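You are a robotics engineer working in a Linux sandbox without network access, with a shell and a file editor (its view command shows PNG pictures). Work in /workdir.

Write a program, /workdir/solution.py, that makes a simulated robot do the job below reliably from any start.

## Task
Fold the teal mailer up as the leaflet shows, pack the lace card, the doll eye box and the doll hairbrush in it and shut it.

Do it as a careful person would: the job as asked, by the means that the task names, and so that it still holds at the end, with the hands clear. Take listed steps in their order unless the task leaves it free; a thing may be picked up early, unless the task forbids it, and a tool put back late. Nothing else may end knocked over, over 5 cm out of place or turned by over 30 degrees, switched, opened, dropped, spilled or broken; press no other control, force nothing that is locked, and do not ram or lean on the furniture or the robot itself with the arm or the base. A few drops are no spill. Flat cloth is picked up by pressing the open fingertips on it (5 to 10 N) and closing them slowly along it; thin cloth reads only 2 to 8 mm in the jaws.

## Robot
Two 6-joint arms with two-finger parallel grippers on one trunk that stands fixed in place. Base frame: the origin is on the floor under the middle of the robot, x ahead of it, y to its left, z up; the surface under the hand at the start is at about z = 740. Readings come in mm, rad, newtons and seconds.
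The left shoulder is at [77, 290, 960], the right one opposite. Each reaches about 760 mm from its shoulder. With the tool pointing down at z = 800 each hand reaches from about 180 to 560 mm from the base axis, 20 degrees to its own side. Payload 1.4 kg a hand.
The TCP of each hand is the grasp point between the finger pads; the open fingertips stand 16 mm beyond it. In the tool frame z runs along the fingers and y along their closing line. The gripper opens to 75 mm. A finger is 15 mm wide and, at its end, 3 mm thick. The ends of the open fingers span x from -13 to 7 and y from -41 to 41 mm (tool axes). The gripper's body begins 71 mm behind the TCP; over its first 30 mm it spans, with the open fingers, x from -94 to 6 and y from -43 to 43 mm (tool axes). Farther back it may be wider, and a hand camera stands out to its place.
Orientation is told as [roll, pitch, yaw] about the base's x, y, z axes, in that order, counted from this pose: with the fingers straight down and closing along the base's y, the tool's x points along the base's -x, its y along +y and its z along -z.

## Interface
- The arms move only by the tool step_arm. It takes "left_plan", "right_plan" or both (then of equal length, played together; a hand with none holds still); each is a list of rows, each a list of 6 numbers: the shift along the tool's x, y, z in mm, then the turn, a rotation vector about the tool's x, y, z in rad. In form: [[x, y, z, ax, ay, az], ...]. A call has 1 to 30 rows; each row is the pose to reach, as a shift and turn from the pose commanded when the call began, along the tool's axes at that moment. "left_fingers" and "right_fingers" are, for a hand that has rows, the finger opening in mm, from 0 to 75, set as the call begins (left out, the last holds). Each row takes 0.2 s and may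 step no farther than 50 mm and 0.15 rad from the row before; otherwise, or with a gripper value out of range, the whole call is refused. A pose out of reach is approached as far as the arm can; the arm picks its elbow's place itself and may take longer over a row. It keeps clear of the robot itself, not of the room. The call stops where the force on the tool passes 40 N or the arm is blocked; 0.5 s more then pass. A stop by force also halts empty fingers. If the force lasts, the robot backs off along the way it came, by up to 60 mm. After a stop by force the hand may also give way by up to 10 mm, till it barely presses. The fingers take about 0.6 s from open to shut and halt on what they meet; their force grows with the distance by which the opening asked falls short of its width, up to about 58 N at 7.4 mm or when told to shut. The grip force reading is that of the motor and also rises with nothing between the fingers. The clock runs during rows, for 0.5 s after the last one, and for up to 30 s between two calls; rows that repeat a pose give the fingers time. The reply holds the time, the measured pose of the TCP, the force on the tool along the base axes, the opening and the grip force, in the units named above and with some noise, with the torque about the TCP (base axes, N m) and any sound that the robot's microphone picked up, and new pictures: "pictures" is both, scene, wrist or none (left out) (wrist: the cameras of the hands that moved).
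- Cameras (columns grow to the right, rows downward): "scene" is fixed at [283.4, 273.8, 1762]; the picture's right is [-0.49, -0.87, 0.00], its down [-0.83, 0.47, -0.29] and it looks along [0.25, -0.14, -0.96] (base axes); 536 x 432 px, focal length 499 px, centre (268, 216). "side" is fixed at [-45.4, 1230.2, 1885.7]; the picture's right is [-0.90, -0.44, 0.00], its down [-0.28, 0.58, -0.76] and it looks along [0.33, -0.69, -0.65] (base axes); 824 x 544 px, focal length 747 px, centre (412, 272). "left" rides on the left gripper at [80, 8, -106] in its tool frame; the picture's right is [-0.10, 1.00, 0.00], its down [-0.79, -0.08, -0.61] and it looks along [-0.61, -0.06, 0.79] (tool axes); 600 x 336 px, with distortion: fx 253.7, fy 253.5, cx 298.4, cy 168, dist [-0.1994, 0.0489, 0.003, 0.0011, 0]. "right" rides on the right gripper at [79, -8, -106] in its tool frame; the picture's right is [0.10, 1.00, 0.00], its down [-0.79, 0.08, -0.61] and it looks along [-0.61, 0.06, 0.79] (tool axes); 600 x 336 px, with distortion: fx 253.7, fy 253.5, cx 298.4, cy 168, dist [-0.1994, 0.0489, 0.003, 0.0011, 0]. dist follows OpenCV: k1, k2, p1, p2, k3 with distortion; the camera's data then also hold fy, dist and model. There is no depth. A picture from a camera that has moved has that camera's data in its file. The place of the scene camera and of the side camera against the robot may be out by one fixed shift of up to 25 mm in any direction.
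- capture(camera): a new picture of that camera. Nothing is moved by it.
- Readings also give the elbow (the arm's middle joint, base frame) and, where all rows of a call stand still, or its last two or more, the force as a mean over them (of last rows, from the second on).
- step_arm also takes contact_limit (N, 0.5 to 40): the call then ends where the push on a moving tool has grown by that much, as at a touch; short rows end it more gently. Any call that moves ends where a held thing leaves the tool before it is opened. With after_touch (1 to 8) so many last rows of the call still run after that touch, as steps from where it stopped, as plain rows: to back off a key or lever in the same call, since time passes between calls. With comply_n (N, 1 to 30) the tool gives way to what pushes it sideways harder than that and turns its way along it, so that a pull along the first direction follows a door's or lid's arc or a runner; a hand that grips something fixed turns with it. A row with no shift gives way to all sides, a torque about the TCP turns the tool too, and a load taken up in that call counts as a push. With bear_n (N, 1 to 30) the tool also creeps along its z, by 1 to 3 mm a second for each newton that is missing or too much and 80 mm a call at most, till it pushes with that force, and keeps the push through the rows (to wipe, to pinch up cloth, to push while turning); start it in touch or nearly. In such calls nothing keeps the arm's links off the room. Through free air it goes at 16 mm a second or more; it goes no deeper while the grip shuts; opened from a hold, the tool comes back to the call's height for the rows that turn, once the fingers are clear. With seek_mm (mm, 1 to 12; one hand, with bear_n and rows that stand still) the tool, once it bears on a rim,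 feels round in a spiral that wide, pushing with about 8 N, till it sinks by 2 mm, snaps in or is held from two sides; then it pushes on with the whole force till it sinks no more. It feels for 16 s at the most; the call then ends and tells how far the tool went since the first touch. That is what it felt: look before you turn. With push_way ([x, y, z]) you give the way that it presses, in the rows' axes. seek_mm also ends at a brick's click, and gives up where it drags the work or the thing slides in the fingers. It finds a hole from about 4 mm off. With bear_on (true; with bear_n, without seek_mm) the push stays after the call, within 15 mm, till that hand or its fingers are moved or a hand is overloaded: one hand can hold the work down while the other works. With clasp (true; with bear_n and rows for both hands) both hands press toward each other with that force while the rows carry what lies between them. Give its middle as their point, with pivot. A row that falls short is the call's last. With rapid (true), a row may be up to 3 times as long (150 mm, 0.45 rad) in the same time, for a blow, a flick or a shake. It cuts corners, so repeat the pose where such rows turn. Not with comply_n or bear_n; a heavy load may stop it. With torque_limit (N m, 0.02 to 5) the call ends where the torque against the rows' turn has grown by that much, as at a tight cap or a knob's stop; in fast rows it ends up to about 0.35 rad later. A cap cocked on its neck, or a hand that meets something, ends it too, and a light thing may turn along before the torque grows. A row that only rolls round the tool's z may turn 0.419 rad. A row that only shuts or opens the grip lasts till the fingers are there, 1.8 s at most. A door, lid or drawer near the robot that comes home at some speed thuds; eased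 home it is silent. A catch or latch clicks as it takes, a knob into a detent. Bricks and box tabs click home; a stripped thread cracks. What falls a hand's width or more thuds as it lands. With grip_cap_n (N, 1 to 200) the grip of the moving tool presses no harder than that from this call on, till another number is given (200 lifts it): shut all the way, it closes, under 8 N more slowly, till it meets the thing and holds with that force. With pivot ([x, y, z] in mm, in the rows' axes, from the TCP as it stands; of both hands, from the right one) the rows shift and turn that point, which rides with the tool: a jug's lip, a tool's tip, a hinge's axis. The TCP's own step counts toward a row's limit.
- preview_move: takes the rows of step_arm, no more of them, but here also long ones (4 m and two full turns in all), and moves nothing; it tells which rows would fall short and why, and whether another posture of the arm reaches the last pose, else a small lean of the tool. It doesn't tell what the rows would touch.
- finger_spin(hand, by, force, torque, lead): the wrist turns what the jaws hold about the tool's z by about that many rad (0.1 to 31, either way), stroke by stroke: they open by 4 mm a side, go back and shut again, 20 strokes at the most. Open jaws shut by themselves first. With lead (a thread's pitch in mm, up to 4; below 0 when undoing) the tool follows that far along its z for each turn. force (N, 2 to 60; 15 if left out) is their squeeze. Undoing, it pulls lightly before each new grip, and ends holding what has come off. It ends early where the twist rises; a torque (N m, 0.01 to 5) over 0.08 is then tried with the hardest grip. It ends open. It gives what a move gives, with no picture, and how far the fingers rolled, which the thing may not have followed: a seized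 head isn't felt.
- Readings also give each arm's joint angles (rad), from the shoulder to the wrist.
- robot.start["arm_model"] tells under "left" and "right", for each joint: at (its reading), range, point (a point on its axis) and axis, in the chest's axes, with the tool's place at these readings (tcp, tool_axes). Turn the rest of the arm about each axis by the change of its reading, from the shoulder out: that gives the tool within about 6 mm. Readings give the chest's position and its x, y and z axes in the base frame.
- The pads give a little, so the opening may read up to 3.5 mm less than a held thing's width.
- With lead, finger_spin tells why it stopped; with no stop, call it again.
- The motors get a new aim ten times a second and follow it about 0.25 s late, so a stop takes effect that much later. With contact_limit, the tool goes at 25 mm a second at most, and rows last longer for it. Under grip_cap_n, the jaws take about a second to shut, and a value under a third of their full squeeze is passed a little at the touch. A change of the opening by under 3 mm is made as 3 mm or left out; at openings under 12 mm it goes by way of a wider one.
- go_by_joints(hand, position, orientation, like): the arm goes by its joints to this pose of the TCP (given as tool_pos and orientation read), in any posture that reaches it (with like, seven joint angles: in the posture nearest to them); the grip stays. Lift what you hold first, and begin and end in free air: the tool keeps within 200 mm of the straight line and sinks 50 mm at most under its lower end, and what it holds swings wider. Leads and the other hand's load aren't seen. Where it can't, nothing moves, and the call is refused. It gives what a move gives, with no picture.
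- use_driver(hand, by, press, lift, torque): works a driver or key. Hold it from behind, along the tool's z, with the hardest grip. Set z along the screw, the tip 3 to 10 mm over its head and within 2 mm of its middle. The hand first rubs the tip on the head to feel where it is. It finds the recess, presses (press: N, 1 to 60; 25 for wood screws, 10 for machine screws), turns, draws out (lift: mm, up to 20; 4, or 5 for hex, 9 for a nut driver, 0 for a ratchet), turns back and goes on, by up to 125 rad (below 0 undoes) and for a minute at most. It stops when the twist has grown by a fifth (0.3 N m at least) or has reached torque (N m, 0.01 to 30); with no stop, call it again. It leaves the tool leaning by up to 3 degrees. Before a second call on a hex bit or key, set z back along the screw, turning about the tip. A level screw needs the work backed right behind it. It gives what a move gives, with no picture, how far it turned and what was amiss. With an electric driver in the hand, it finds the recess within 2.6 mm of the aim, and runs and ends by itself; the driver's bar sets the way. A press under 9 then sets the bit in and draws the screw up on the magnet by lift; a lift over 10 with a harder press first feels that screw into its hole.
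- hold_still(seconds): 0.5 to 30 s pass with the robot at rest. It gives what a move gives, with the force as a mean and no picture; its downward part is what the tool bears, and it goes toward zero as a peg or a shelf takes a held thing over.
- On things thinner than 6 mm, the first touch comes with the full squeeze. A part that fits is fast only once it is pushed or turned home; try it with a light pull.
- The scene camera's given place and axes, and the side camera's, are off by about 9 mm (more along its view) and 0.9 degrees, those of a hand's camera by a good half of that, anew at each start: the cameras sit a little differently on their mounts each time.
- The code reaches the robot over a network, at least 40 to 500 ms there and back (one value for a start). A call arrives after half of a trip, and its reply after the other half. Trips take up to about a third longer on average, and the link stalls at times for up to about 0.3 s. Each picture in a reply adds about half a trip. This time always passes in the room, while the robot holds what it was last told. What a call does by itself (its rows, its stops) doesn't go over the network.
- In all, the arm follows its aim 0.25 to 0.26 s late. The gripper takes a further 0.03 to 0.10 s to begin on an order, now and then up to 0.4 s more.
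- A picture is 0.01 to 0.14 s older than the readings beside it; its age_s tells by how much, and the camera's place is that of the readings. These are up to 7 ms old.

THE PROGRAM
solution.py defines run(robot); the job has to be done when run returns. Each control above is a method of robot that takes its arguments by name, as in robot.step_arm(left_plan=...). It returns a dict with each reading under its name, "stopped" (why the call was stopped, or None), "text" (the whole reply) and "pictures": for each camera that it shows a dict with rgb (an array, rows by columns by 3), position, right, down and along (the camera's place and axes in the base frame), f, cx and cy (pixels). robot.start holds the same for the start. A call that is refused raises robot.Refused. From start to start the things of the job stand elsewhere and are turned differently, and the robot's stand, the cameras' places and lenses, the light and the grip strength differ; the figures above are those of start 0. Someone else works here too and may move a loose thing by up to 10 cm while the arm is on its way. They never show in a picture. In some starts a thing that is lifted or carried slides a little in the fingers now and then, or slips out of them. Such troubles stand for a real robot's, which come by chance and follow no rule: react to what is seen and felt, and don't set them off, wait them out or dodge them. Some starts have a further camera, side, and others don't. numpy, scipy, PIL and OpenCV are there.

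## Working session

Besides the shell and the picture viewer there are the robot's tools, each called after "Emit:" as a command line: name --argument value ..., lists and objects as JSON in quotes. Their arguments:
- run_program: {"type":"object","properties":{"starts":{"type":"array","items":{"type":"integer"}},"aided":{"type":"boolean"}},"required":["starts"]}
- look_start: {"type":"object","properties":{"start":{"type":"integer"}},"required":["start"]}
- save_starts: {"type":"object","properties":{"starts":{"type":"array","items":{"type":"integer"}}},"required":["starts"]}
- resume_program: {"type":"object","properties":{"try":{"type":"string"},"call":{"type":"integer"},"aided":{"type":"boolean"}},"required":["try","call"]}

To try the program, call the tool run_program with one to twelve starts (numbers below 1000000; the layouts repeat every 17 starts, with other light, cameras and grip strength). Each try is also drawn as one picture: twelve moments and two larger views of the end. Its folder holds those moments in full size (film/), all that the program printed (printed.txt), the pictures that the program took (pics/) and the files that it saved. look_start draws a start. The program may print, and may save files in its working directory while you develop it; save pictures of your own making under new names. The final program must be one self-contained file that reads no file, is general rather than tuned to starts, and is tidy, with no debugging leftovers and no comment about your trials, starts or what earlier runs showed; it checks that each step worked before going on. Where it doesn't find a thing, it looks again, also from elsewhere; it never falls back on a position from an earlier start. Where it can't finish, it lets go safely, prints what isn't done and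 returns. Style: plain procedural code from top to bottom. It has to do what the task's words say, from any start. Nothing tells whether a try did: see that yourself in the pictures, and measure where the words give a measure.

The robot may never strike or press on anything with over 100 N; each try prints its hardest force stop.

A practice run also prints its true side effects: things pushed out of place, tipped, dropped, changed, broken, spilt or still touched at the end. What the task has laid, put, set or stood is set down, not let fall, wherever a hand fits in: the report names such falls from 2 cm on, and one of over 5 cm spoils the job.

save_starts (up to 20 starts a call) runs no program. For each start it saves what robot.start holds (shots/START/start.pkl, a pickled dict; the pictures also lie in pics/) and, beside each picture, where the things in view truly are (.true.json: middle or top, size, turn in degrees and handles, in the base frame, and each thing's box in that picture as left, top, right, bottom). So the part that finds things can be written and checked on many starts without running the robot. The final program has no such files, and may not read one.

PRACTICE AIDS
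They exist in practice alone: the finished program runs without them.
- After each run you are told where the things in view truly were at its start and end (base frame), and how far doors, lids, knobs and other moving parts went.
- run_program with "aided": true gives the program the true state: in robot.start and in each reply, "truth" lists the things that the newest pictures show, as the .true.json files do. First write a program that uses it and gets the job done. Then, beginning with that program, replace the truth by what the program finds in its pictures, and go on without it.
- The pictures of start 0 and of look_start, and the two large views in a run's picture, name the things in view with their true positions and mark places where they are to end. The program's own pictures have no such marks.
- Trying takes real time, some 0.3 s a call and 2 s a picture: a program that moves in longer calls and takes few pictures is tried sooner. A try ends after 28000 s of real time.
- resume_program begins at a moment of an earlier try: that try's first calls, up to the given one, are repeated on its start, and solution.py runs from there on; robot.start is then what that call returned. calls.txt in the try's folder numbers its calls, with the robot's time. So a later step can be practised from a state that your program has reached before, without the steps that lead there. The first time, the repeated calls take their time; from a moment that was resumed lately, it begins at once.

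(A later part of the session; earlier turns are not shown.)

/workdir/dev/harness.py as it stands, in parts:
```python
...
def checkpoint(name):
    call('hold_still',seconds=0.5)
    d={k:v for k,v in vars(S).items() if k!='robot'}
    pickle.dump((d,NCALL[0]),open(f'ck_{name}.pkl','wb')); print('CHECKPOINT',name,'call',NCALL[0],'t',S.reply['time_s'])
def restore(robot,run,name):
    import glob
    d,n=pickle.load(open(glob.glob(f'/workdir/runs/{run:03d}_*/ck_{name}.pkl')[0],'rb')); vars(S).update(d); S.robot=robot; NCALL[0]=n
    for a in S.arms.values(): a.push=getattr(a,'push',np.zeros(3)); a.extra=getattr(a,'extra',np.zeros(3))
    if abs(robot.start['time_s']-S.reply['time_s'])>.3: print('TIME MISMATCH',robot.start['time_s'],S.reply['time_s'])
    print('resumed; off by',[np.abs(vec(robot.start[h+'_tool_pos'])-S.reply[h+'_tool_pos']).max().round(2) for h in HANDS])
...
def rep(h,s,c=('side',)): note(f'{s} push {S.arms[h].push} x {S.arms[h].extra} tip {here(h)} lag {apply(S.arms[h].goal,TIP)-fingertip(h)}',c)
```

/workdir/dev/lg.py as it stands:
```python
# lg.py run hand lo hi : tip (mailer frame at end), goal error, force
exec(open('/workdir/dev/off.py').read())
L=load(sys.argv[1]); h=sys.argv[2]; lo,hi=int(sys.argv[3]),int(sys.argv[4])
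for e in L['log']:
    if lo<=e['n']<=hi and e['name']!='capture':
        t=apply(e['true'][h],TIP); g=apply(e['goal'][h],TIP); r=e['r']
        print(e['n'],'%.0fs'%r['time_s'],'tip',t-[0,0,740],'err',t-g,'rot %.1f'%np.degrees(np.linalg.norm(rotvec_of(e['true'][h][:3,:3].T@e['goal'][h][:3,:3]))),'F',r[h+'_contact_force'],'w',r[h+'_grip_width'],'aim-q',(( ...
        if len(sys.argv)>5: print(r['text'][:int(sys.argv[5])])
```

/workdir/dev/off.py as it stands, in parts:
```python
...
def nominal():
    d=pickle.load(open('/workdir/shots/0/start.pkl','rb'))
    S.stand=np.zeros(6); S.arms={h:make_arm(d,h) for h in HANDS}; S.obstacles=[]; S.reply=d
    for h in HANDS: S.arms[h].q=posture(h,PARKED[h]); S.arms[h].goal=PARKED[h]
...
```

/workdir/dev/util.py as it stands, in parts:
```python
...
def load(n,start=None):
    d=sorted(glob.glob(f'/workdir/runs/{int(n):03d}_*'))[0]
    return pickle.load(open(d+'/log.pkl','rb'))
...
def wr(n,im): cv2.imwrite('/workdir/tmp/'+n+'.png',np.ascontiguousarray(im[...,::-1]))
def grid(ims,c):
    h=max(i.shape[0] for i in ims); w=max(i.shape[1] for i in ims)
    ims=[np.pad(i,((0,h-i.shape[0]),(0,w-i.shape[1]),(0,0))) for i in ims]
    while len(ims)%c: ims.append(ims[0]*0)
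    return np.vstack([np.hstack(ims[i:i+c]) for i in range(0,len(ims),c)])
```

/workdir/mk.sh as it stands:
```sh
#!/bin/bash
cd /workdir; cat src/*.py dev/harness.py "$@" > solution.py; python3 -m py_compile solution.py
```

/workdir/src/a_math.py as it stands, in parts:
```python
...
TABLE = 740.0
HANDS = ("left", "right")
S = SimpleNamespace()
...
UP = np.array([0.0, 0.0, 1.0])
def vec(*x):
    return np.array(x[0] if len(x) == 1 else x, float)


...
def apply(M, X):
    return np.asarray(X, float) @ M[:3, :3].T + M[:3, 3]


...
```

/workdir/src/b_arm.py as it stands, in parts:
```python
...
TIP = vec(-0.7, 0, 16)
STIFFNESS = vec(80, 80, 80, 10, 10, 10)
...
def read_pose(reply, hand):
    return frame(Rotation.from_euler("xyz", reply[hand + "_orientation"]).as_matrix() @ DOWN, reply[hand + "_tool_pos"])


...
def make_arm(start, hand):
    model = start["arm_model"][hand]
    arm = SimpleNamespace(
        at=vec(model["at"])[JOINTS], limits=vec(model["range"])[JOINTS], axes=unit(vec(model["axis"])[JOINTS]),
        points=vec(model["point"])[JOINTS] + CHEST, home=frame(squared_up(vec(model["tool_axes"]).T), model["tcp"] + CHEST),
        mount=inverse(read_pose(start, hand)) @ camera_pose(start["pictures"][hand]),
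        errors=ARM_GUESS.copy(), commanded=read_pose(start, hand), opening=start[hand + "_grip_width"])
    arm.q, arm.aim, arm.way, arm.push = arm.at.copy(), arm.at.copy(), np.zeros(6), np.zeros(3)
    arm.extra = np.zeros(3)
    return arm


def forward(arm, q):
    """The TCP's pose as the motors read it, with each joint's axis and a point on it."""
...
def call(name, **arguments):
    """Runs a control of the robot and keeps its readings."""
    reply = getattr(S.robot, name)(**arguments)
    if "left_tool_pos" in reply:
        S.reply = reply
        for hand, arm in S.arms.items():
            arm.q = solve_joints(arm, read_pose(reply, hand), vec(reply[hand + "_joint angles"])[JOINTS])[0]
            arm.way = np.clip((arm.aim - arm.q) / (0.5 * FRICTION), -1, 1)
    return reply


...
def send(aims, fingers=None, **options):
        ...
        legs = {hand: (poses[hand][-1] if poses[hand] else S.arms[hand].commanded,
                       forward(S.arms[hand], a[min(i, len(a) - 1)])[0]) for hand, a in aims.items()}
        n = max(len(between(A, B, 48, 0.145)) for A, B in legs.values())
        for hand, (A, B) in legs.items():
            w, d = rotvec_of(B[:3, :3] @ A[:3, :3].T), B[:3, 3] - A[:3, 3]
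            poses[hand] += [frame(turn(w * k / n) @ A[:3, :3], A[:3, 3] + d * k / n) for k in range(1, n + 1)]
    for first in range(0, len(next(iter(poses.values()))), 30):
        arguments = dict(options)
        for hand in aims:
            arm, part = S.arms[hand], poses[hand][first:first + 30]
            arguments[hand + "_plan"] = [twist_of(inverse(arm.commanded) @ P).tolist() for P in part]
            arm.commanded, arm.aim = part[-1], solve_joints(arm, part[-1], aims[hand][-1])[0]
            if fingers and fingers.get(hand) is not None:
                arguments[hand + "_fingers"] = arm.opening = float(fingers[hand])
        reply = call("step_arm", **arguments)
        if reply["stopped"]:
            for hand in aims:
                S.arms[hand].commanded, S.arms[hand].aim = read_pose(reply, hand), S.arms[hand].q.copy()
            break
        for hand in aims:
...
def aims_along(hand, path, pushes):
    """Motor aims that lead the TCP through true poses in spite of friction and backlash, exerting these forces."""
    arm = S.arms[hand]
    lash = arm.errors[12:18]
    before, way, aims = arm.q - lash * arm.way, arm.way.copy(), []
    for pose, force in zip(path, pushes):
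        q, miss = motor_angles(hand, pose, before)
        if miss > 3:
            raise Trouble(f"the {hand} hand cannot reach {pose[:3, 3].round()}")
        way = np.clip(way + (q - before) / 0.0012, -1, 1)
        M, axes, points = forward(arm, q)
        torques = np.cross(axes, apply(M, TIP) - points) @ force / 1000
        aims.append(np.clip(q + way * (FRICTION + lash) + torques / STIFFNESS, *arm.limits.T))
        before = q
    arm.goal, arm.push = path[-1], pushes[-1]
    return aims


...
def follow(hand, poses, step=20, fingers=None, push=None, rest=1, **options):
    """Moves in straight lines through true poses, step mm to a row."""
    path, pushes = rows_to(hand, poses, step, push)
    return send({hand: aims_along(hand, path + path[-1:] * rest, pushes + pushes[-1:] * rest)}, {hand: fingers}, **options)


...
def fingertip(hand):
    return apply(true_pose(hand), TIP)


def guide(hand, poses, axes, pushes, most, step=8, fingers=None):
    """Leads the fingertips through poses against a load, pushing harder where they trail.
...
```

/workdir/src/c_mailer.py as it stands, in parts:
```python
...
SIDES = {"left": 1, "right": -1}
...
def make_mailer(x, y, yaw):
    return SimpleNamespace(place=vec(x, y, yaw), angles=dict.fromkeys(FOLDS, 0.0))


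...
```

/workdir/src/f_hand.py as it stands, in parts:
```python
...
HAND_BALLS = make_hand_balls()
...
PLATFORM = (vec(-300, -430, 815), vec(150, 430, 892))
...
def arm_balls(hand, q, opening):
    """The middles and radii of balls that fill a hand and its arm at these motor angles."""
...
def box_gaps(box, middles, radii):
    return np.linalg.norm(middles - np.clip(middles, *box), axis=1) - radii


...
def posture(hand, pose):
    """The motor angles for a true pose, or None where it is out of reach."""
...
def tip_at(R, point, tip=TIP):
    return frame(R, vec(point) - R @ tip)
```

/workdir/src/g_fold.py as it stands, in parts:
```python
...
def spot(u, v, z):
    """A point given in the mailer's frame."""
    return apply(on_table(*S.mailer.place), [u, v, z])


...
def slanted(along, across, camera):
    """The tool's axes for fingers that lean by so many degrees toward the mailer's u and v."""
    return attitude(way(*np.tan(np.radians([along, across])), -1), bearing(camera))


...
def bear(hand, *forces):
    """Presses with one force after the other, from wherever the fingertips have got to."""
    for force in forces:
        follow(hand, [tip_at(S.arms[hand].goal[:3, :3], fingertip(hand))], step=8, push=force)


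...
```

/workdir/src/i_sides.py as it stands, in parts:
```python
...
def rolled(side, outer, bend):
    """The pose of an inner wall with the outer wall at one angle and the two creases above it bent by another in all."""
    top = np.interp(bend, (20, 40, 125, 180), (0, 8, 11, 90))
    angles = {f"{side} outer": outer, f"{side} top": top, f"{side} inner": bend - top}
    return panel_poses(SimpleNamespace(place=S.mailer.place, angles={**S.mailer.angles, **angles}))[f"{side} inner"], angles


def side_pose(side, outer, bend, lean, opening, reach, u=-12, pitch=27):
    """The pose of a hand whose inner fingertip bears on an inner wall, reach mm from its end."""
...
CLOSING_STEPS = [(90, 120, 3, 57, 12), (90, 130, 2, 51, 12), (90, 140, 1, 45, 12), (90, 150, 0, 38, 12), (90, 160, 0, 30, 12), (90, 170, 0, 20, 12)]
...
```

Emit:
resume_program --try "034_start5" --call 388 --aided true

```text
start 5: the program ran to its end; ended at 704 s after 68 calls; force stops 0; side effects: mailer right front ear is still touched; mailer left side is still touched; mailer left inner is still touched; mailer flap is still touched; picture: runs/036_start5/film.png
truly, at the start (base frame, mm): teal mailer middle [386.0, 19.0, 741.0], turned -92.0 degrees; lace card middle [515.0, -240.0, 748.0], turned 31.0 degrees; teal mailer inside top [390.0, 19.0, 743.0], turned -92.0 degrees; doll eye box middle [673.0, -175.0, 748.0], turned -64.0 degrees; doll hairbrush middle [595.0, -211.0, 748.0], turned -94.0 degrees; teal mailer front wall middle [288.0, 23.0, 741.0], turned to 0.0 degrees (shut 90.0, open 0.0); teal mailer left front ear middle [293.0, 145.0, 741.0], turned to -0.0 degrees (shut 90.0, open 0.0); teal mailer right front ear middle [285.0, -100.0, 741.0],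 turned to -0.0 degrees (shut 90.0, open 0.0); teal mailer left outer wall middle [391.0, 154.0, 741.0], turned to 0.0 degrees (shut 90.0, open 0.0); teal mailer right outer wall middle [381.0, -116.0, 741.0], turned to -0.0 degrees (shut 90.0, open 0.0); teal mailer left wall top middle [392.0, 194.0, 741.0], turned to 0.0 degrees (shut 90.0, open 0.0); pinned hair strip middle [335.0, -358.0, 756.0], turned 180.0 degrees; teal mailer back wall middle [484.0, 15.0, 741.0], turned to -0.0 degrees (shut 90.0, open 0.0); pinned hair strip middle [335.0, -646.0, 756.0], turned 0.0 degrees; teal mailer right wall top middle [379.0, -156.0, 741.0], turned to 0.0 degrees (shut 90.0, open 0.0); teal mailer left inner wall middle [393.0, 233.0, 741.0], turned to 0.0 degrees (shut 90.0, open 0.0)
truly, at the end (base frame, mm): teal mailer middle [379.0, 88.0, 741.0], turned -89.0 degrees; lace card middle [515.0, -240.0, 748.0], turned 31.0 degrees; teal mailer inside top [383.0, 88.0, 743.0], turned -89.0 degrees; doll eye box middle [673.0, -175.0, 748.0], turned -64.0 degrees; doll hairbrush middle [595.0, -211.0, 748.0], turned -94.0 degrees; teal mailer left front ear middle [341.0, 183.0, 779.0], turned to 90.0 degrees (shut 90.0, open 0.0); teal mailer left outer wall middle [378.0, 186.0, 778.0], turned to 90.4 degrees (shut 90.0, open 0.0); teal mailer left inner wall middle [378.0, 180.0, 782.0], turned to 120.7 degrees (shut 90.0, open 0.0); teal mailer left wall top middle [378.0, 183.0, 816.0], turned to 58.9 degrees (shut 90.0, open 0.0); teal mailer right front ear middle [343.0, -14.0, 779.0], turned to 74.6 degrees (shut 90.0, open 0.0); teal mailer right back ear middle [418.0, -14.0, 779.0], turned to 73.2 degrees (shut 90.0, open 0.0); teal mailer left back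 ear middle [414.0, 184.0, 779.0], turned to 90.0 degrees (shut 90.0, open 0.0); teal mailer right outer wall middle [381.0, -47.0, 742.0], turned to 0.0 degrees (shut 90.0, open 0.0); teal mailer right lid wing middle [454.0, -25.0, 874.0], turned to 0.0 degrees (shut 90.0, open 0.0); teal mailer front wall middle [315.0, 87.0, 778.0], turned to 85.4 degrees (shut 90.0, open 0.0); teal mailer right wall top middle [381.0, -87.0, 742.0], turned to -0.1 degrees (shut 90.0, open 0.0)
truly, parts that move: teal mailer front wall turns from 90 (shut) to 0 (open) degrees: 0 at the start, 0 to 85.4 on the way, 85.4 at the end; teal mailer left front ear turns from 90 (shut) to 0 (open) degrees: -0 at the start, -0 to 95 on the way, 90 at the end; teal mailer right front ear turns from 90 (shut) to 0 (open) degrees: -0 at the start, -0 to 85.5 on the way, 74.6 at the end; teal mailer left outer wall turns from 90 (shut) to 0 (open) degrees: 0 at the start, 0 to 91.7 on the way, 90.4 at the end; teal mailer right outer wall turns from 90 (shut) to 0 (open) degrees: -0 at the start, -0 to 0.1 on the way, 0 at the end; teal mailer left wall top turns from 90 (shut) to 0 (open) degrees: 0 at the start, -0.5 to 58.9 on the way, 58.9 at the end; teal mailer back wall turns from 90 (shut) to 0 (open) degrees: -0 at the start, -0 to 71.1 on the way, 71.1 at the end; teal mailer right wall top turns from 90 (shut) to 0 (open) degrees: 0 at the start, -0.1 to 0 on the way, -0.1 at the end
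9.0, 741.0] 1 t0 back=71 front=74 LBear=92 LFear=92 Linner=103 Louter=91 Ltop=11 Lwing=27 RBear=85 RFear=86 F [-2  2  3] [-1  0 14]
CHECKPOINT raised call 419 t 674.6
on ears push [-0. -0. -4.] x [0. 0. 0.] tip [  0.1 -92.2  74.2] lag [-0.1 -1.8 -0.8] [425] [378.0, 89.0, 741.0] 1 t0 front=74 LBear=92 LFear=92 Linner=104 Louter=91 Ltop=11 RBear=85 RFear=85 F [0 1 2] [0 0 7]
pulled push [-0. -0. -7.] x [0. 0. 0.] tip [ -1.2 -99.9  63.4] lag [ 1.1  5.9 -1. ] [433] [378.0, 89.0, 741.0] 1 t0 front=85 LBear=90 LFear=90 Linner=105 Louter=90 Ltop=10 RBear=75 RFear=76 F [-1  1  3] [ 2  0 11]
CHECKPOINT pulled call 434 t 691.2
120 w57.3 g0.5 push [ 0.4  1.1 -2.6] x [ 0.2  0.7 -0.9] tip [-12.2  80.4  50.6] lag [ 1.1 -7.2  2.9] [437] [378.0, 89.0, 741.0] 1 t0 front=85 LBear=89 LFear=90 Linner=118 Louter=88 Ltop=10 RBear=75 RFear=76 F [1 0 4] [ 2  1 11]
130 w51.2 g0.3 push [ 0.2  0.8 -2. ] x [ 0.2  0.6 -1.3] tip [-13.7  78.1  42.4] lag [ 2.1 -3.   2.4] [440] [378.0, 89.0, 741.0] 1 t0 front=85 LBear=89 LFear=89 Linner=125 Louter=87 Ltop=9 RBear=75 RFear=76 F [0 1 4] [ 2 -1 12]
140 w45.3 g0.0 push [ 0.2  0.9 -1.5] x [ 0.2  0.7 -1.6] tip [-13.9  81.3  35. ] lag [ 2.2 -3.4  1.6] [443] [378.0, 89.0, 741.0] 1 t0 front=85 LBear=89 LFear=89 Linner=134 Louter=89 Ltop=8 RBear=74 RFear=76 F [ 1 -1  3] [ 3  0 12]
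150 w38.2 g0.5 push [ 0.2  0.8 -1.3] x [ 0.3  0.9 -1.8] tip [-13.2  84.4  29. ] lag [ 1.3 -2.8  0.5] [446] [378.0, 90.0, 741.0] 1 t0 front=85 LBear=90 LFear=90 Linner=139 Louter=90 Ltop=10 RBear=74 RFear=75 F [ 1 -2  3] [ 1  1 11]
STOPPED 447 stopped in row 1 (left hand): the held thing left the tool; the commanded pose is now the measured one
160 w28.8 g2.0 push [ 0.3  0.8 -1.2] x [ 0.8  1.8 -1.6] tip [-13.5  85.9  26.4] lag [ 1.5 -0.2 -2.8] [449] [378.0, 90.0, 741.0] 1 t0 front=85 LBear=90 LFear=90 Linner=134 Louter=90 Ltop=24 RBear=73 RFear=74 F [ 0 -1  1] [0 0 4]
STOPPED 450 stopped in row 1 (left hand): the held thing left the tool; the commanded pose is now the measured one
170 w19.4 g3.0 push [ 0.7  1.1 -2. ] x [ 1.   2.9 -1.5] tip [-11.7  89.6  23. ] lag [-0.3  0.1 -3.9] [452] [379.0, 89.0, 741.0] 1 t0 front=85 LBear=90 LFear=90 Linner=127 Louter=90 Ltop=42 RBear=73 RFear=74 F [-1  0  0] [-1  0  1]
w8.6 g18.0 push [0. 0. 0.] x [ 1.   2.9 -1.5] tip [-11.3  94.7  20.9] lag [-0.6 -4.9 -1.9] [455] [379.0, 88.0, 741.0] 1 t0 front=85 LBear=90 LFear=90 Linner=121 Louter=90 Ltop=58 RBear=73 RFear=75 F [-2  0  3] [ 0 -1  0]
CHECKPOINT rolled call 456 t 704.2
real 55 cpu 1
```

```bash
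cd /workdir && python3 dev/lg.py 36 right 444 447 1500 | cut -c1-260; python3 dev/lg.py 36 right 450 456 | cut -c1-200; cat >> dev/util.py <<'EOF'
def crops(run,ns,cols=2,side=(280,200,560,400),scene=(220,100,500,300),size=(560,400),g=.7):
    ims=[]
    for v in load(run)['views']:
        if v.n in ns:
            im=v.picture['rgb']
            if v.name in('left','right'): im=im[::-1,::-1][:,65:535]
            else: x0,y0,x1,y1=side if v.name=='side' else scene; im=im[y0:y1,x0:x1]
            im=cv2.resize(im,size,interpolation=cv2.INTER_CUBIC); im=(255*(im/255)**g).astype(np.uint8); cv2.putText(im,f'{v.n} {v.name}',(3,14),0,.5,(255,255,0),1); ims.append(im)
    wr('a',grid(ims,cols))
EOF
cat > dev/cr.py <<'EOF'
import sys; sys.path.insert(0,'/workdir/dev')
from util import *
crops(sys.argv[1],[int(x) for x in sys.argv[2:]])
EOF
python3 dev/cr.py 36 425 433 454 455
```

```text
444 696s tip [375.7  -7.6  63.3] err [-1.1 -6.3  0.9] rot 1.4 F [1.2, 0.8, 10.6] w 29.8 aim-q [  6  55  31 -19 -27   9] 
time_s: 696.5
left_tool_pos: [354.3, 169.5, 783.2]
left_orientation: [-0.039, -0.473, 0.061]
left_contact_force: [1.4, -1.6, 3.1]
left_torque: [-0.01, 0.07, 0.05]
left_grip_width: 38.2
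left_grip_force: 0.5
left_joint angles: [0.457, 0.288, 0.0, 2.405, 0.012, 1.765, 0.466]
left_elbow: [144.9, 257.9, 1212.8]
right_tool_pos: [379.9, -8.0, 822.5]
right_orientation: [-0.021, -0.194, 1.644]
right_contact_force: [1.2, 0.8, 10.6]
right_torque: [-0.07, 0.1, 0.04]
right_grip_width: 29.8
right_grip_force: 0.1
right_joint angles: [0.764, 0.712, 0.0, 1.473, 0.815, 1.436, -0.867]
right_elbow: [199.2, -166.8, 1160.0]
left joints allow a turn about the tool's z of: [2.618, -1.571]
chest position: [-0.2, -0.1, 960.0]
chest axes: [[1.0, 0.0, 0.0001], [0.0, 1.0, 0.0], [-0.0001, 0.0, 1.0]]
447 698s tip [377.   -9.3  64.6] err [ 0.3 -8.   2.2] rot 1.8 F [0.4, 0.4, 3.6] w 30.2 aim-q [  8  56  33 -24 -35  10] stopped in row 1 (left hand): the held thing left the tool; the commanded pose is now the measured one
time_s: 698.5
left_tool_pos: [354.9, 172.7, 780.7]
left_orientation: [-0.049, -0.476, 0.067]
left_contact_force: [-0.3, -0.6, 1.0]
left_torque: [-0.08, 0.02, 0.04]
left_grip_width: 28.8
left_grip_force: 2.0
left_joint angles: [0.442, 0.293, 0.0, 2.417, -0.014, 1.752, 0.456]
left_elbow: [147.1, 259.0, 1212.9]
right_tool_pos: [381.2, -9.6, 823.9]
right_orientation: [-0.026, -0.187, 1.643]
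right_contact_force: [0.4, 0.4, 3.6]
right_torque: [-0.07, 0.03, 0.0]
right_grip_width: 30.2
right_grip_force: 0.1
right_joint angles: [0.763, 0.71, 0.0, 1.471, 0.819, 1.443, -0.867]
right_elbow: [199.2, -166.8, 1160.0]
left joints allow a turn about the tool's z of: [2.618, -1.571]
chest position: [-0.2, -0.1, 960.0]
chest axes: [[1.0, 0.0, 0.0001], [0.0, 1.0, 0.0], [-0.0001, 0.0, 1.0]]
stopped in row 1 (left hand): the held thing left the tool; the commanded pose is now the measured one
450 700s tip [377.4  -9.7  65.1] err [ 0.7 -8.4  2.7] rot 1.8 F [-0.7, 0.2, 0.7] w 30.2 aim-q [  9  57  34 -25 -35   9] stopped in row 1 (left hand): the held thing left the tool; the commanded pose i
453 703s tip [377.6  -9.7  65.1] err [ 0.9 -8.4  2.7] rot 1.8 F [-0.1, -0.6, 0.1] w 30.2 aim-q [  9  56  35 -26 -35  10] 
456 704s tip [377.6  -9.7  65.1] err [ 0.9 -8.4  2.7] rot 1.8 F [0.7, 0.1, 0.0] w 30.2 aim-q [  9  56  35 -26 -35  10] 
```

View /workdir/tmp/a.png

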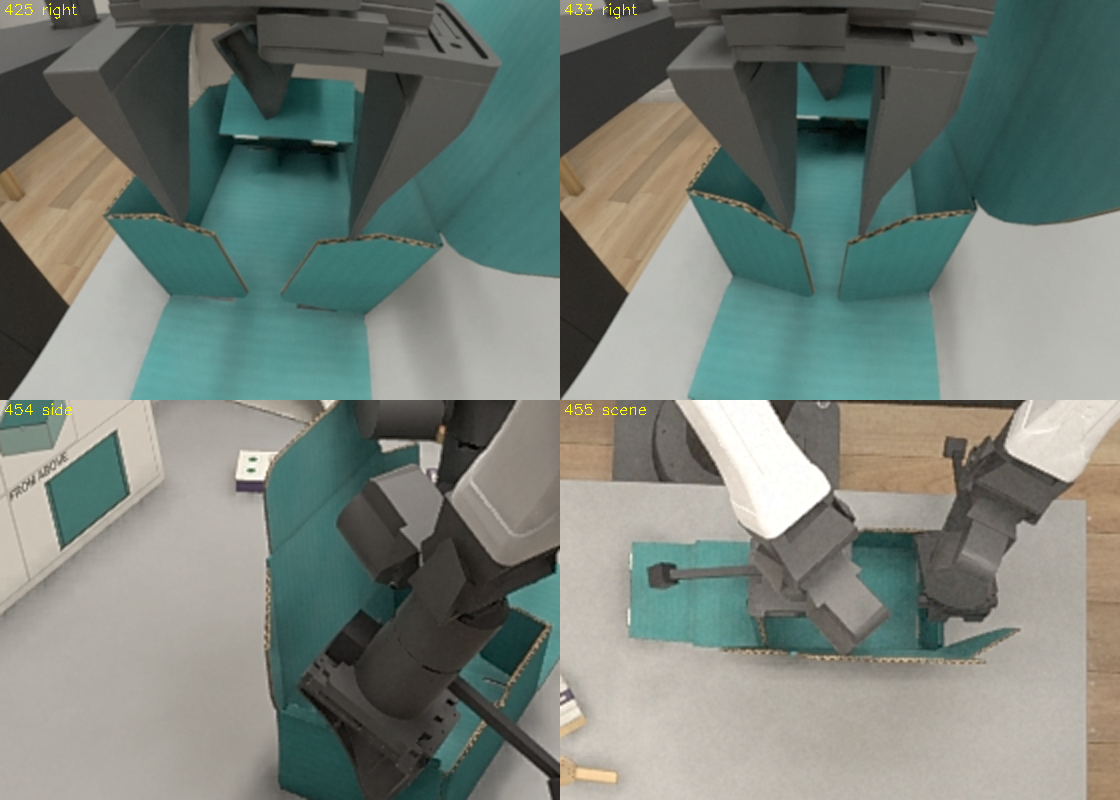

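```bash
cd /workdir && python3 - <<'EOF'
s=open('src/b_arm.py').read()
s=s.replace('''            for hand in aims:
                S.arms[hand].commanded, S.arms[hand].aim = read_pose(reply, hand), S.arms[hand].q.copy()
            break
''','''            for hand, arm in S.arms.items():
                arm.commanded, arm.aim = read_pose(reply, hand), arm.q.copy()
            break
''')
open('src/b_arm.py','w').write(s)
EOF
cat > dev/e13.py <<'EOF'
def main(robot):
    restore(robot,36,'pulled'); h='left'
    def R(label): rep(h,f'{label} w{S.reply["left_grip_width"]} g{S.reply["left_grip_force"]}',('side',))
    for st,u,p in zip(CLOSING_STEPS[:3],(-6,2,10),(30,34,38)):
        guide(h,[side_pose(h,*st,u,p)],rolled(h,*st[:2])[0][:3,:3],(0,0,1.5),(2,3,4),fingers=st[3])
    R('140')
    def at(v,z,u=14): return tip_at(slanted(39,0,180),spot(u,v,z))
    guide(h,[at(83,30),at(86,26)],np.eye(3),(0,0,-1),(2,2,3)); R('over')
    follow(h,[at(86,26)],fingers=28,rest=3,grip_cap_n=8,push=S.arms[h].push); R('28')
    guide(h,[at(90,24),at(93,23)],np.eye(3),(0,0,-1),(2,2,3)); R('over')
    follow(h,[at(93,23)],fingers=0,rest=8,grip_cap_n=8,push=S.arms[h].push); R('shut')
    checkpoint('shut')
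    for f in (6,12,17,22,27,32):
        follow(h,[at(94.5,fingertip(h)[2]-TABLE)],push=-f*UP); R(f)
    checkpoint('pressed')
EOF
./mk.sh dev/e13.py
```

```text
(no output)
```

Emit:
resume_program --try "036_start5" --call 434 --aided true

```text
start 5: the program crashed; ended at 710 s after 21 calls; force stops 0; side effects: mailer right front ear is still touched; mailer left side is still touched; mailer left inner is still touched; mailer flap is still touched; mailer left roll is still touched; picture: runs/037_start5/film.png
truly, at the start (base frame, mm): teal mailer middle [386.0, 19.0, 741.0], turned -92.0 degrees; lace card middle [515.0, -240.0, 748.0], turned 31.0 degrees; teal mailer inside top [390.0, 19.0, 743.0], turned -92.0 degrees; doll eye box middle [673.0, -175.0, 748.0], turned -64.0 degrees; doll hairbrush middle [595.0, -211.0, 748.0], turned -94.0 degrees; teal mailer front wall middle [288.0, 23.0, 741.0], turned to 0.0 degrees (shut 90.0, open 0.0); teal mailer left front ear middle [293.0, 145.0, 741.0], turned to -0.0 degrees (shut 90.0, open 0.0); teal mailer right front ear middle [285.0, -100.0, 741.0], turned to -0.0 degrees (shut 90.0, open 0.0); teal mailer left outer wall middle [391.0, 154.0, 741.0], turned to 0.0 degrees (shut 90.0, open 0.0); teal mailer right outer wall middle [381.0, -116.0, 741.0], turned to -0.0 degrees (shut 90.0, open 0.0); teal mailer left wall top middle [392.0, 194.0, 741.0], turned to 0.0 degrees (shut 90.0, open 0.0); pinned hair strip middle [335.0, -358.0, 756.0], turned 180.0 degrees; teal mailer back wall middle [484.0, 15.0, 741.0], turned to -0.0 degrees (shut 90.0, open 0.0); pinned hair strip middle [335.0, -646.0, 756.0], turned 0.0 degrees; teal mailer right wall top middle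 [379.0, -156.0, 741.0], turned to 0.0 degrees (shut 90.0, open 0.0); teal mailer left inner wall middle [393.0, 233.0, 741.0], turned to 0.0 degrees (shut 90.0, open 0.0)
truly, at the end (base frame, mm): teal mailer middle [378.0, 95.0, 741.0], turned -88.0 degrees; lace card middle [515.0, -240.0, 748.0], turned 31.0 degrees; teal mailer inside top [382.0, 95.0, 743.0], turned -88.0 degrees; doll eye box middle [673.0, -175.0, 748.0], turned -64.0 degrees; doll hairbrush middle [595.0, -211.0, 748.0], turned -94.0 degrees; teal mailer left outer wall middle [374.0, 193.0, 778.0], turned to 90.3 degrees (shut 90.0, open 0.0); teal mailer left inner wall middle [374.0, 187.0, 782.0], turned to 118.8 degrees (shut 90.0, open 0.0); teal mailer left back ear middle [411.0, 191.0, 779.0], turned to 90.0 degrees (shut 90.0, open 0.0); teal mailer left front ear middle [338.0, 188.0, 779.0], turned to 90.0 degrees (shut 90.0, open 0.0); teal mailer left wall top middle [374.0, 190.0, 816.0], turned to 60.8 degrees (shut 90.0, open 0.0); teal mailer right front ear middle [344.0, -10.0, 779.0], turned to 72.7 degrees (shut 90.0, open 0.0); teal mailer right back ear middle [420.0, -7.0, 779.0], turned to 71.6 degrees (shut 90.0, open 0.0); teal mailer right outer wall middle [383.0, -40.0, 742.0], turned to 0.0 degrees (shut 90.0, open 0.0); teal mailer right lid wing middle [456.0, -17.0, 874.0], turned to 0.0 degrees (shut 90.0, open 0.0); teal mailer right wall top middle [385.0, -80.0, 742.0], turned to -0.1 degrees (shut 90.0, open 0.0); teal mailer back wall middle [442.0, 97.0, 778.0], turned to 85.6 degrees (shut 90.0, open 0.0)
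truly, parts that move: teal mailer front wall turns from 90 (shut) to 0 (open) degrees: 0 at the start, 0 to 84.9 on the way, 84.9 at the end; teal mailer left front ear turns from 90 (shut) to 0 (open) degrees: -0 at the start, -0 to 95 on the way, 90 at the end; teal mailer right front ear turns from 90 (shut) to 0 (open) degrees: -0 at the start, -0 to 85.5 on the way, 72.7 at the end; teal mailer left outer wall turns from 90 (shut) to 0 (open) degrees: 0 at the start, 0 to 91.7 on the way, 90.3 at the end; teal mailer right outer wall turns from 90 (shut) to 0 (open) degrees: -0 at the start, -0 to 0.2 on the way, 0 at the end; teal mailer left wall top turns from 90 (shut) to 0 (open) degrees: 0 at the start, -0.5 to 60.8 on the way, 60.8 at the end; teal mailer back wall turns from 90 (shut) to 0 (open) degrees: -0 at the start, -0 to 85.6 on the way, 85.6 at the end; teal mailer right wall top turns from 90 (shut) to 0 (open) degrees: 0 at the start, -0.1 to 0 on the way, -0.1 at the end
0 LFear=90 Linner=135 Louter=89 Ltop=8 RBear=75 RFear=76 F [-1  0  4] [ 2  0 10]
over w43.4 g1.2 push [ 1.4  0.7 -1.4] x [ 1.5  0.9 -0.5] tip [13.  83.9 26.2] lag [ 1.   2.1 -0.2] [441] [379.0, 89.0, 741.0] 1 t0 back=85 LBear=90 LFear=90 Linner=139 Louter=90 Ltop=11 RBear=74 RFear=75 F [-1 -2  3] [ 2 -1 11]
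28 w29.3 g6.2 push [ 1.4  0.7 -1.4] x [ 1.5  0.9 -0.5] tip [14.  86.6 25.9] lag [ 0.  -0.6  0.1] [443] [379.0, 90.0, 741.0] 0 t0 back=85 LBear=90 LFear=90 Linner=134 Louter=90 Ltop=24 RBear=74 RFear=74 F [-4  1  4] [ 1 -1 11]
STOPPED 444 stopped in row 1 (left hand): the held thing left the tool; the commanded pose is now the measured one
over w28.2 g1.7 push [ 1.6  1.2 -1.7] x [ 1.3  1.  -0.7] tip [17.  94.5 24.5] lag [-3.  -1.6 -1.5] [446] [381.0, 97.0, 741.0] 1 t0 back=86 LBear=90 LFear=90 Linner=133 Louter=90 Ltop=27 RBear=72 RFear=70 F [-1 -2  4] [ 0 -1  1]
shut w21.8 g4.6 push [ 1.6  1.2 -1.7] x [ 1.3  1.  -0.7] tip [17.2 97.7 24.5] lag [-3.1 -4.8 -1.5] [448] [381.0, 97.0, 741.0] 1 t0 back=86 LBear=90 LFear=90 Linner=130 Louter=90 Ltop=38 RBear=72 RFear=70 F [0 0 2] [ 0 -1  0]
CHECKPOINT shut call 449 t 704.3
6 w11.5 g7.4 push [-0. -0. -6.] x [ 1.3  1.  -0.7] tip [ 10.4 100.1  22.6] lag [ 3.8 -5.5  1.7] [451] [378.0, 95.0, 741.0] 2 t0 back=86 LBear=90 LFear=90 Linner=123 Louter=90 Ltop=54 RBear=72 RFear=72 F [3 0 1] [0 0 1]
12 w9.1 g8.0 push [ -0.  -0. -12.] x [ 1.3  1.  -0.7] tip [  8.4 101.3  19.1] lag [ 5.7 -6.7  3.4] [453] [378.0, 95.0, 741.0] 2 t0 back=86 LBear=90 LFear=90 Linner=120 Louter=90 Ltop=60 RBear=72 RFear=73 F [-3  3 16] [ 1 -1  1]
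  REACH 454 left h n: row 1 (row 1: the arm would meet the robot's body; short by 3.0 mm and 0.0 rad)
real 17 cpu 1
Traceback (most recent call last):
  File "solution.py", line 1224, in run
    try: main(robot)
         ~~~~^^^^^^^
  File "solution.py", line 1254, in main
    follow(h,[at(94.5,fingertip(h)[2]-TABLE)],push=-f*UP); R(f)
    ~~~~~~^^^^^^^^^^^^^^^^^^^^^^^^^^^^^^^^^^^^^^^^^^^^^^^
  File "solution.py", line 270, in follow
    return send({hand: aims_along(hand, path + path[-1:] * rest, pushes + pushes[-1:] * rest)}, {hand: fingers}, **options)
  File "solution.py", line 232, in send
    raise Trouble(f"the {hand} arm was held back")
<run_path>.Trouble: the left arm was held back
```

```bash
cd /workdir && python3 - <<'EOF'
s=open('src/b_arm.py').read()
s=s.replace("    arm.extra = np.zeros(3)\n","    arm.extra, arm.contact = np.zeros(3), TIP\n") if "arm.contact" not in s else s
s=s.replace("torques = np.cross(axes, apply(M, TIP) - points) @ force / 1000","torques = np.cross(axes, apply(M, arm.contact) - points) @ force / 1000")
open('src/b_arm.py','w').write(s)
s=open('src/a_math.py').read()
open('src/a_math.py','w').write(s)
s=open('dev/harness.py').read()
s=s.replace("a.extra=getattr(a,'extra',np.zeros(3))","a.extra=getattr(a,'extra',np.zeros(3)); a.contact=getattr(a,'contact',TIP)")
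open('dev/harness.py','w').write(s)
EOF
grep -n "contact" src/*.py
cat > dev/e13.py <<'EOF'
def main(robot):
    restore(robot,36,'pulled'); h='left'
    def R(label): rep(h,f'{label} w{S.reply["left_grip_width"]} g{S.reply["left_grip_force"]}',('side',))
    for st,u,p in zip(CLOSING_STEPS[:3],(-6,0,6),(29,31,33)):
        guide(h,[side_pose(h,*st,u,p)],rolled(h,*st[:2])[0][:3,:3],(0,0,1.5),(2,3,4),fingers=st[3])
    def at(v,z,u=6): return tip_at(slanted(33,0,180),spot(u,v,z))
    guide(h,[at(79,30),at(81,25)],np.eye(3),(0,0,-1),(2,2,3)); R('over')
    follow(h,[at(94,19)],step=3,fingers=0,rest=6,grip_cap_n=12,push=-2*UP); R('shut')
    checkpoint('shut')
    S.arms[h].contact=vec(8,0,-68)
    for f in (8,14,20,25,30,34):
        bear(h,-f*UP); R(f)
    checkpoint('pressed')
EOF
./mk.sh dev/e13.py
```

```text
src/b_arm.py:31:    arm.extra, arm.contact = np.zeros(3), TIP
src/b_arm.py:161:        torques = np.cross(axes, apply(M, arm.contact) - points) @ force / 1000
```

Emit:
resume_program --try "036_start5" --call 434 --aided true

```text
start 5: the program crashed; ended at 708 s after 19 calls; force stops 0; side effects: mailer right front ear is still touched; mailer right back ear is still touched; mailer left side is still touched; mailer left inner is still touched; mailer flap is still touched; mailer left roll is still touched; picture: runs/038_start5/film.png
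truly, at the start (base frame, mm): teal mailer middle [386.0, 19.0, 741.0], turned -92.0 degrees; lace card middle [515.0, -240.0, 748.0], turned 31.0 degrees; teal mailer inside top [390.0, 19.0, 743.0], turned -92.0 degrees; doll eye box middle [673.0, -175.0, 748.0], turned -64.0 degrees; doll hairbrush middle [595.0, -211.0, 748.0], turned -94.0 degrees; teal mailer front wall middle [288.0, 23.0, 741.0], turned to 0.0 degrees (shut 90.0, open 0.0); teal mailer left front ear middle [293.0, 145.0, 741.0], turned to -0.0 degrees (shut 90.0, open 0.0); teal mailer right front ear middle [285.0, -100.0, 741.0], turned to -0.0 degrees (shut 90.0, open 0.0); teal mailer left outer wall middle [391.0, 154.0, 741.0], turned to 0.0 degrees (shut 90.0, open 0.0); teal mailer right outer wall middle [381.0, -116.0, 741.0], turned to -0.0 degrees (shut 90.0, open 0.0); teal mailer left wall top middle [392.0, 194.0, 741.0], turned to 0.0 degrees (shut 90.0, open 0.0); pinned hair strip middle [335.0, -358.0, 756.0], turned 180.0 degrees; teal mailer back wall middle [484.0, 15.0, 741.0], turned to -0.0 degrees (shut 90.0, open 0.0); pinned hair strip middle [335.0, -646.0, 756.0], turned 0.0 degrees; teal mailer right wall top middle [379.0, -156.0, 741.0], turned to 0.0 degrees (shut 90.0, open 0.0); teal mailer left inner wall middle [393.0, 233.0, 741.0], turned to 0.0 degrees (shut 90.0, open 0.0)
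truly, at the end (base frame, mm): teal mailer middle [378.0, 89.0, 741.0], turned -89.0 degrees; lace card middle [515.0, -240.0, 748.0], turned 31.0 degrees; teal mailer inside top [382.0, 89.0, 743.0], turned -89.0 degrees; doll eye box middle [673.0, -175.0, 748.0], turned -64.0 degrees; doll hairbrush middle [595.0, -211.0, 748.0], turned -94.0 degrees; teal mailer left outer wall middle [377.0, 187.0, 778.0], turned to 90.2 degrees (shut 90.0, open 0.0); teal mailer left inner wall middle [377.0, 181.0, 782.0], turned to 117.0 degrees (shut 90.0, open 0.0); teal mailer left front ear middle [340.0, 184.0, 779.0], turned to 89.8 degrees (shut 90.0, open 0.0); teal mailer left wall top middle [377.0, 184.0, 816.0], turned to 62.8 degrees (shut 90.0, open 0.0); teal mailer right back ear middle [418.0, -13.0, 779.0], turned to 72.9 degrees (shut 90.0, open 0.0); teal mailer right front ear middle [342.0, -14.0, 779.0], turned to 73.9 degrees (shut 90.0, open 0.0); teal mailer right outer wall middle [380.0, -46.0, 742.0], turned to 0.1 degrees (shut 90.0, open 0.0); teal mailer right lid wing middle [454.0, -24.0, 874.0], turned to 0.0 degrees (shut 90.0, open 0.0); teal mailer right wall top middle [381.0, -86.0, 742.0], turned to -0.1 degrees (shut 90.0, open 0.0); teal mailer front wall middle [314.0, 88.0, 778.0], turned to 85.2 degrees (shut 90.0, open 0.0); teal mailer back wall middle [443.0, 90.0, 778.0], turned to 85.4 degrees (shut 90.0, open 0.0)
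truly, parts that move: teal mailer front wall turns from 90 (shut) to 0 (open) degrees: 0 at the start, 0 to 85.2 on the way, 85.2 at the end; teal mailer left front ear turns from 90 (shut) to 0 (open) degrees: -0 at the start, -0 to 90.3 on the way, 89.8 at the end; teal mailer right front ear turns from 90 (shut) to 0 (open) degrees: -0 at the start, -0 to 76.1 on the way, 73.9 at the end; teal mailer left outer wall turns from 90 (shut) to 0 (open) degrees: 0 at the start, 0 to 90.4 on the way, 90.2 at the end; teal mailer right outer wall turns from 90 (shut) to 0 (open) degrees: -0 at the start, -0 to 0.1 on the way, 0.1 at the end; teal mailer left wall top turns from 90 (shut) to 0 (open) degrees: 0 at the start, 0 to 62.8 on the way, 62.8 at the end; teal mailer back wall turns from 90 (shut) to 0 (open) degrees: -0 at the start, -0 to 85.4 on the way, 85.4 at the end; teal mailer right wall top turns from 90 (shut) to 0 (open) degrees: 0 at the start, -0.1 to 0 on the way, -0.1 at the end
; off by [np.float64(0.1), np.float64(0.2)]
over w43.4 g0.7 push [ 1.   0.5 -1.8] x [ 1.   0.5 -0.9] tip [ 7.  80.7 25.9] lag [-1.   0.3 -0.9] [440] [378.0, 89.0, 741.0] 1 t0 back=85 front=85 LBear=90 LFear=90 Linner=139 Louter=90 Ltop=9 RBear=75 RFear=76 F [ 0 -2  4] [ 2 -1 12]
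shut w19.4 g8.9 push [-0. -0. -2.] x [ 1.   0.5 -0.9] tip [ 7.5 90.6 20.3] lag [-1.5  3.4 -1.3] [442] [378.0, 89.0, 741.0] 1 t0 front=85 LBear=90 LFear=90 Linner=128 Louter=90 Ltop=41 RBear=74 RFear=75 F [ 0 -1  5] [ 1  0 11]
CHECKPOINT shut call 443 t 700.1
8 w9.1 g8.7 push [-0. -0. -8.] x [ 1.   0.5 -0.9] tip [ 7.1 95.8 18.4] lag [ 1.1 -1.2  1.3] [445] [378.0, 89.0, 741.0] 1 t0 front=85 LBear=90 LFear=90 Linner=121 Louter=90 Ltop=58 RBear=73 RFear=74 F [-1  1  6] [ 2 -1 11]
14 w9.0 g8.4 push [ -0.  -0. -14.] x [ 1.   0.5 -0.9] tip [ 7.2 95.9 17.7] lag [-0.1 -0.1  0.7] [447] [378.0, 89.0, 741.0] 1 t0 front=85 LBear=90 LFear=90 Linner=119 Louter=90 Ltop=60 RBear=73 RFear=74 F [ 2 -3  8] [ 2 -1 11]
20 w9.0 g8.3 push [ -0.  -0. -20.] x [ 1.   0.5 -0.9] tip [ 6.2 96.3 14.2] lag [ 1.  -0.4  3.5] [449] [378.0, 89.0, 741.0] 1 t0 front=85 LBear=90 LFear=90 Linner=119 Louter=90 Ltop=61 RBear=73 RFear=74 F [ 1  0 16] [ 3 -1 11]
25 w9.0 g8.3 push [ -0.  -0. -25.] x [ 1.   0.5 -0.9] tip [ 3.5 97.8 12.6] lag [ 2.7 -1.4  1.6] [451] [378.0, 89.0, 741.0] 1 t0 front=85 LBear=90 LFear=90 Linner=118 Louter=90 Ltop=62 RBear=73 RFear=74 F [ 4 -4 23] [ 1  0 12]
  REACH 452 left h n: row 1 (row 1: the arm would meet the robot's body; short by 8.0 mm and 0.017 rad)
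real 18 cpu 1
Traceback (most recent call last):
  File "solution.py", line 1224, in run
    try: main(robot)
         ~~~~^^^^^^^
  File "solution.py", line 1252, in main
    bear(h,-f*UP); R(f)
    ~~~~^^^^^^^^^
  File "solution.py", line 986, in bear
    follow(hand, [tip_at(S.arms[hand].goal[:3, :3], fingertip(hand))], step=8, push=force)
    ~~~~~~^^^^^^^^^^^^^^^^^^^^^^^^^^^^^^^^^^^^^^^^^^^^^^^^^^^^^^^^^^^^^^^^^^^^^^^^^^^^^^^^
  File "solution.py", line 270, in follow
    return send({hand: aims_along(hand, path + path[-1:] * rest, pushes + pushes[-1:] * rest)}, {hand: fingers}, **options)
  File "solution.py", line 232, in send
    raise Trouble(f"the {hand} arm was held back")
<run_path>.Trouble: the left arm was held back
```

```bash
cd /workdir && cat > tmp/d14.py <<'EOF'
exec(open('/workdir/dev/off.py').read())
nominal(); S.mailer=make_mailer(375,92,0.02)
def pg(h,pose,f,c):
    arm=S.arms[h]; q=posture(h,pose)
    if q is None: return None
    M,ax,pt=forward(arm,q); aim=q+np.cross(ax,apply(M,c)-pt)@(-f*UP)/1000/STIFFNESS
    m,r=arm_balls(h,aim,10); g=box_gaps(PLATFORM,m[:-3],r[:-3]); k=g.argmin()
    return int(g[k]),int(k-len(HAND_BALLS)),m[k].round().astype(int).tolist(),np.degrees(aim).round().astype(int).tolist(),int(np.linalg.norm(forward(arm,aim)[0][:3,3]-M[:3,3]))
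P=vec(8,0,-68)
print('fail17',pg('left',tip_at(slanted(39,0,180),spot(14,94.5,19)),17,TIP))
print('ok12',pg('left',tip_at(slanted(39,0,180),spot(14,94.5,19)),12,TIP))
for f in (25,30): print(f,pg('left',tip_at(slanted(33,0,180),spot(3,97,12.6)),f,P))
for x in (375,400,420):
  S.mailer.place[0]=x
  for h in HANDS:
    for p in (30,33): print(x,h,p,pg(h,tip_at(slanted(p,0,180),spot(10,94.5*SIDES[h],10)),30,P))
EOF
python3 tmp/d14.py;  python3 dev/lg.py 38 left 448 452 | cut -c1-200
```

```text
fail17 (6, -1, [174, 210, 801], [25, 23, 148, -10, 103, 21], 97)
ok12 (22, -1, [192, 202, 799], [25, 22, 147, -13, 104, 21], 68)
25 (9, -1, [180, 209, 804], [24, 24, 146, -6, 103, 21], 84)
30 (0, -1, [170, 213, 804], [24, 25, 146, -5, 103, 21], 100)
375 left 30 (13, -1, [184, 208, 806], [23, 28, 142, -1, 102, 21], 96)
375 left 33 (7, -1, [176, 211, 800], [24, 27, 145, -5, 103, 21], 102)
375 right 30 (40, -1, [197, -57, 773], [47, 47, 110, 19, 111, 42], 120)
375 right 33 (39, -1, [190, -62, 768], [48, 46, 113, 16, 112, 42], 124)
400 left 30 (35, -1, [206, 207, 802], [21, 31, 136, 1, 101, 20], 103)
400 left 33 (29, -1, [198, 210, 796], [22, 31, 139, -3, 102, 20], 109)
400 right 30 (60, -1, [218, -57, 769], [45, 50, 105, 20, 110, 39], 127)
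400 right 33 (57, -1, [211, -61, 764], [46, 49, 108, 17, 111, 39], 132)
420 left 30 (53, -1, [224, 207, 798], [20, 35, 131, 3, 100, 18], 108)
420 left 33 (46, -1, [215, 209, 793], [21, 34, 135, -1, 101, 18], 114)
420 right 30 (76, -1, [235, -56, 765], [43, 53, 101, 22, 109, 38], 133)
420 right 33 (72, -1, [228, -61, 760], [44, 52, 104, 19, 111, 38], 138)
448 705s tip [379.1 189.1  14.2] err [-1.   0.4 -3.5] rot 0.4 F [0.9, -0.3, 16.1] w 9.0 aim-q [ -5  70  36 115  -9   5] 
450 706s tip [376.3 190.5  12.6] err [-2.7  1.4 -1.6] rot 0.5 F [4.4, -3.5, 22.7] w 9.0 aim-q [ -5  77  62 115 -10   4] 
452 707s tip [376.2 190.4  12.5] err [-0.1 -0.  -0.1] rot 0.4 F [3.9, -3.3, 22.1] w 9.0 aim-q [ -4  90  85 129  -8   2] 
```

```bash
cd /workdir && cat > dev/e13.py <<'EOF'
def main(robot):
    restore(robot,36,'pulled'); h='left'
    def R(label): rep(h,f'{label} w{S.reply["left_grip_width"]} g{S.reply["left_grip_force"]}',('side',))
    for st,u,p in zip(CLOSING_STEPS[:3],(-4,4,12),(28,29,30)):
        guide(h,[side_pose(h,*st,u,p)],rolled(h,*st[:2])[0][:3,:3],(0,0,1.5),(2,3,4),fingers=st[3])
    def at(v,z,u=14): return tip_at(slanted(30,0,180),spot(u,v,z))
    guide(h,[at(79,30),at(81,25)],np.eye(3),(0,0,-1),(2,2,3))
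    follow(h,[at(94,19)],step=3,fingers=12,rest=10,grip_cap_n=25,push=-2*UP); R('shut')
    checkpoint('shut')
    S.arms[h].contact=vec(8,0,-68)
    for f in (8,14,18,22,25,28):
        bear(h,-f*UP); R(f)
    checkpoint('pressed')
    follow(h,[S.arms[h].goal],fingers=0,rest=5,push=-28*UP); R('squeezed')
EOF
./mk.sh dev/e13.py
```

```text
(no output)
```

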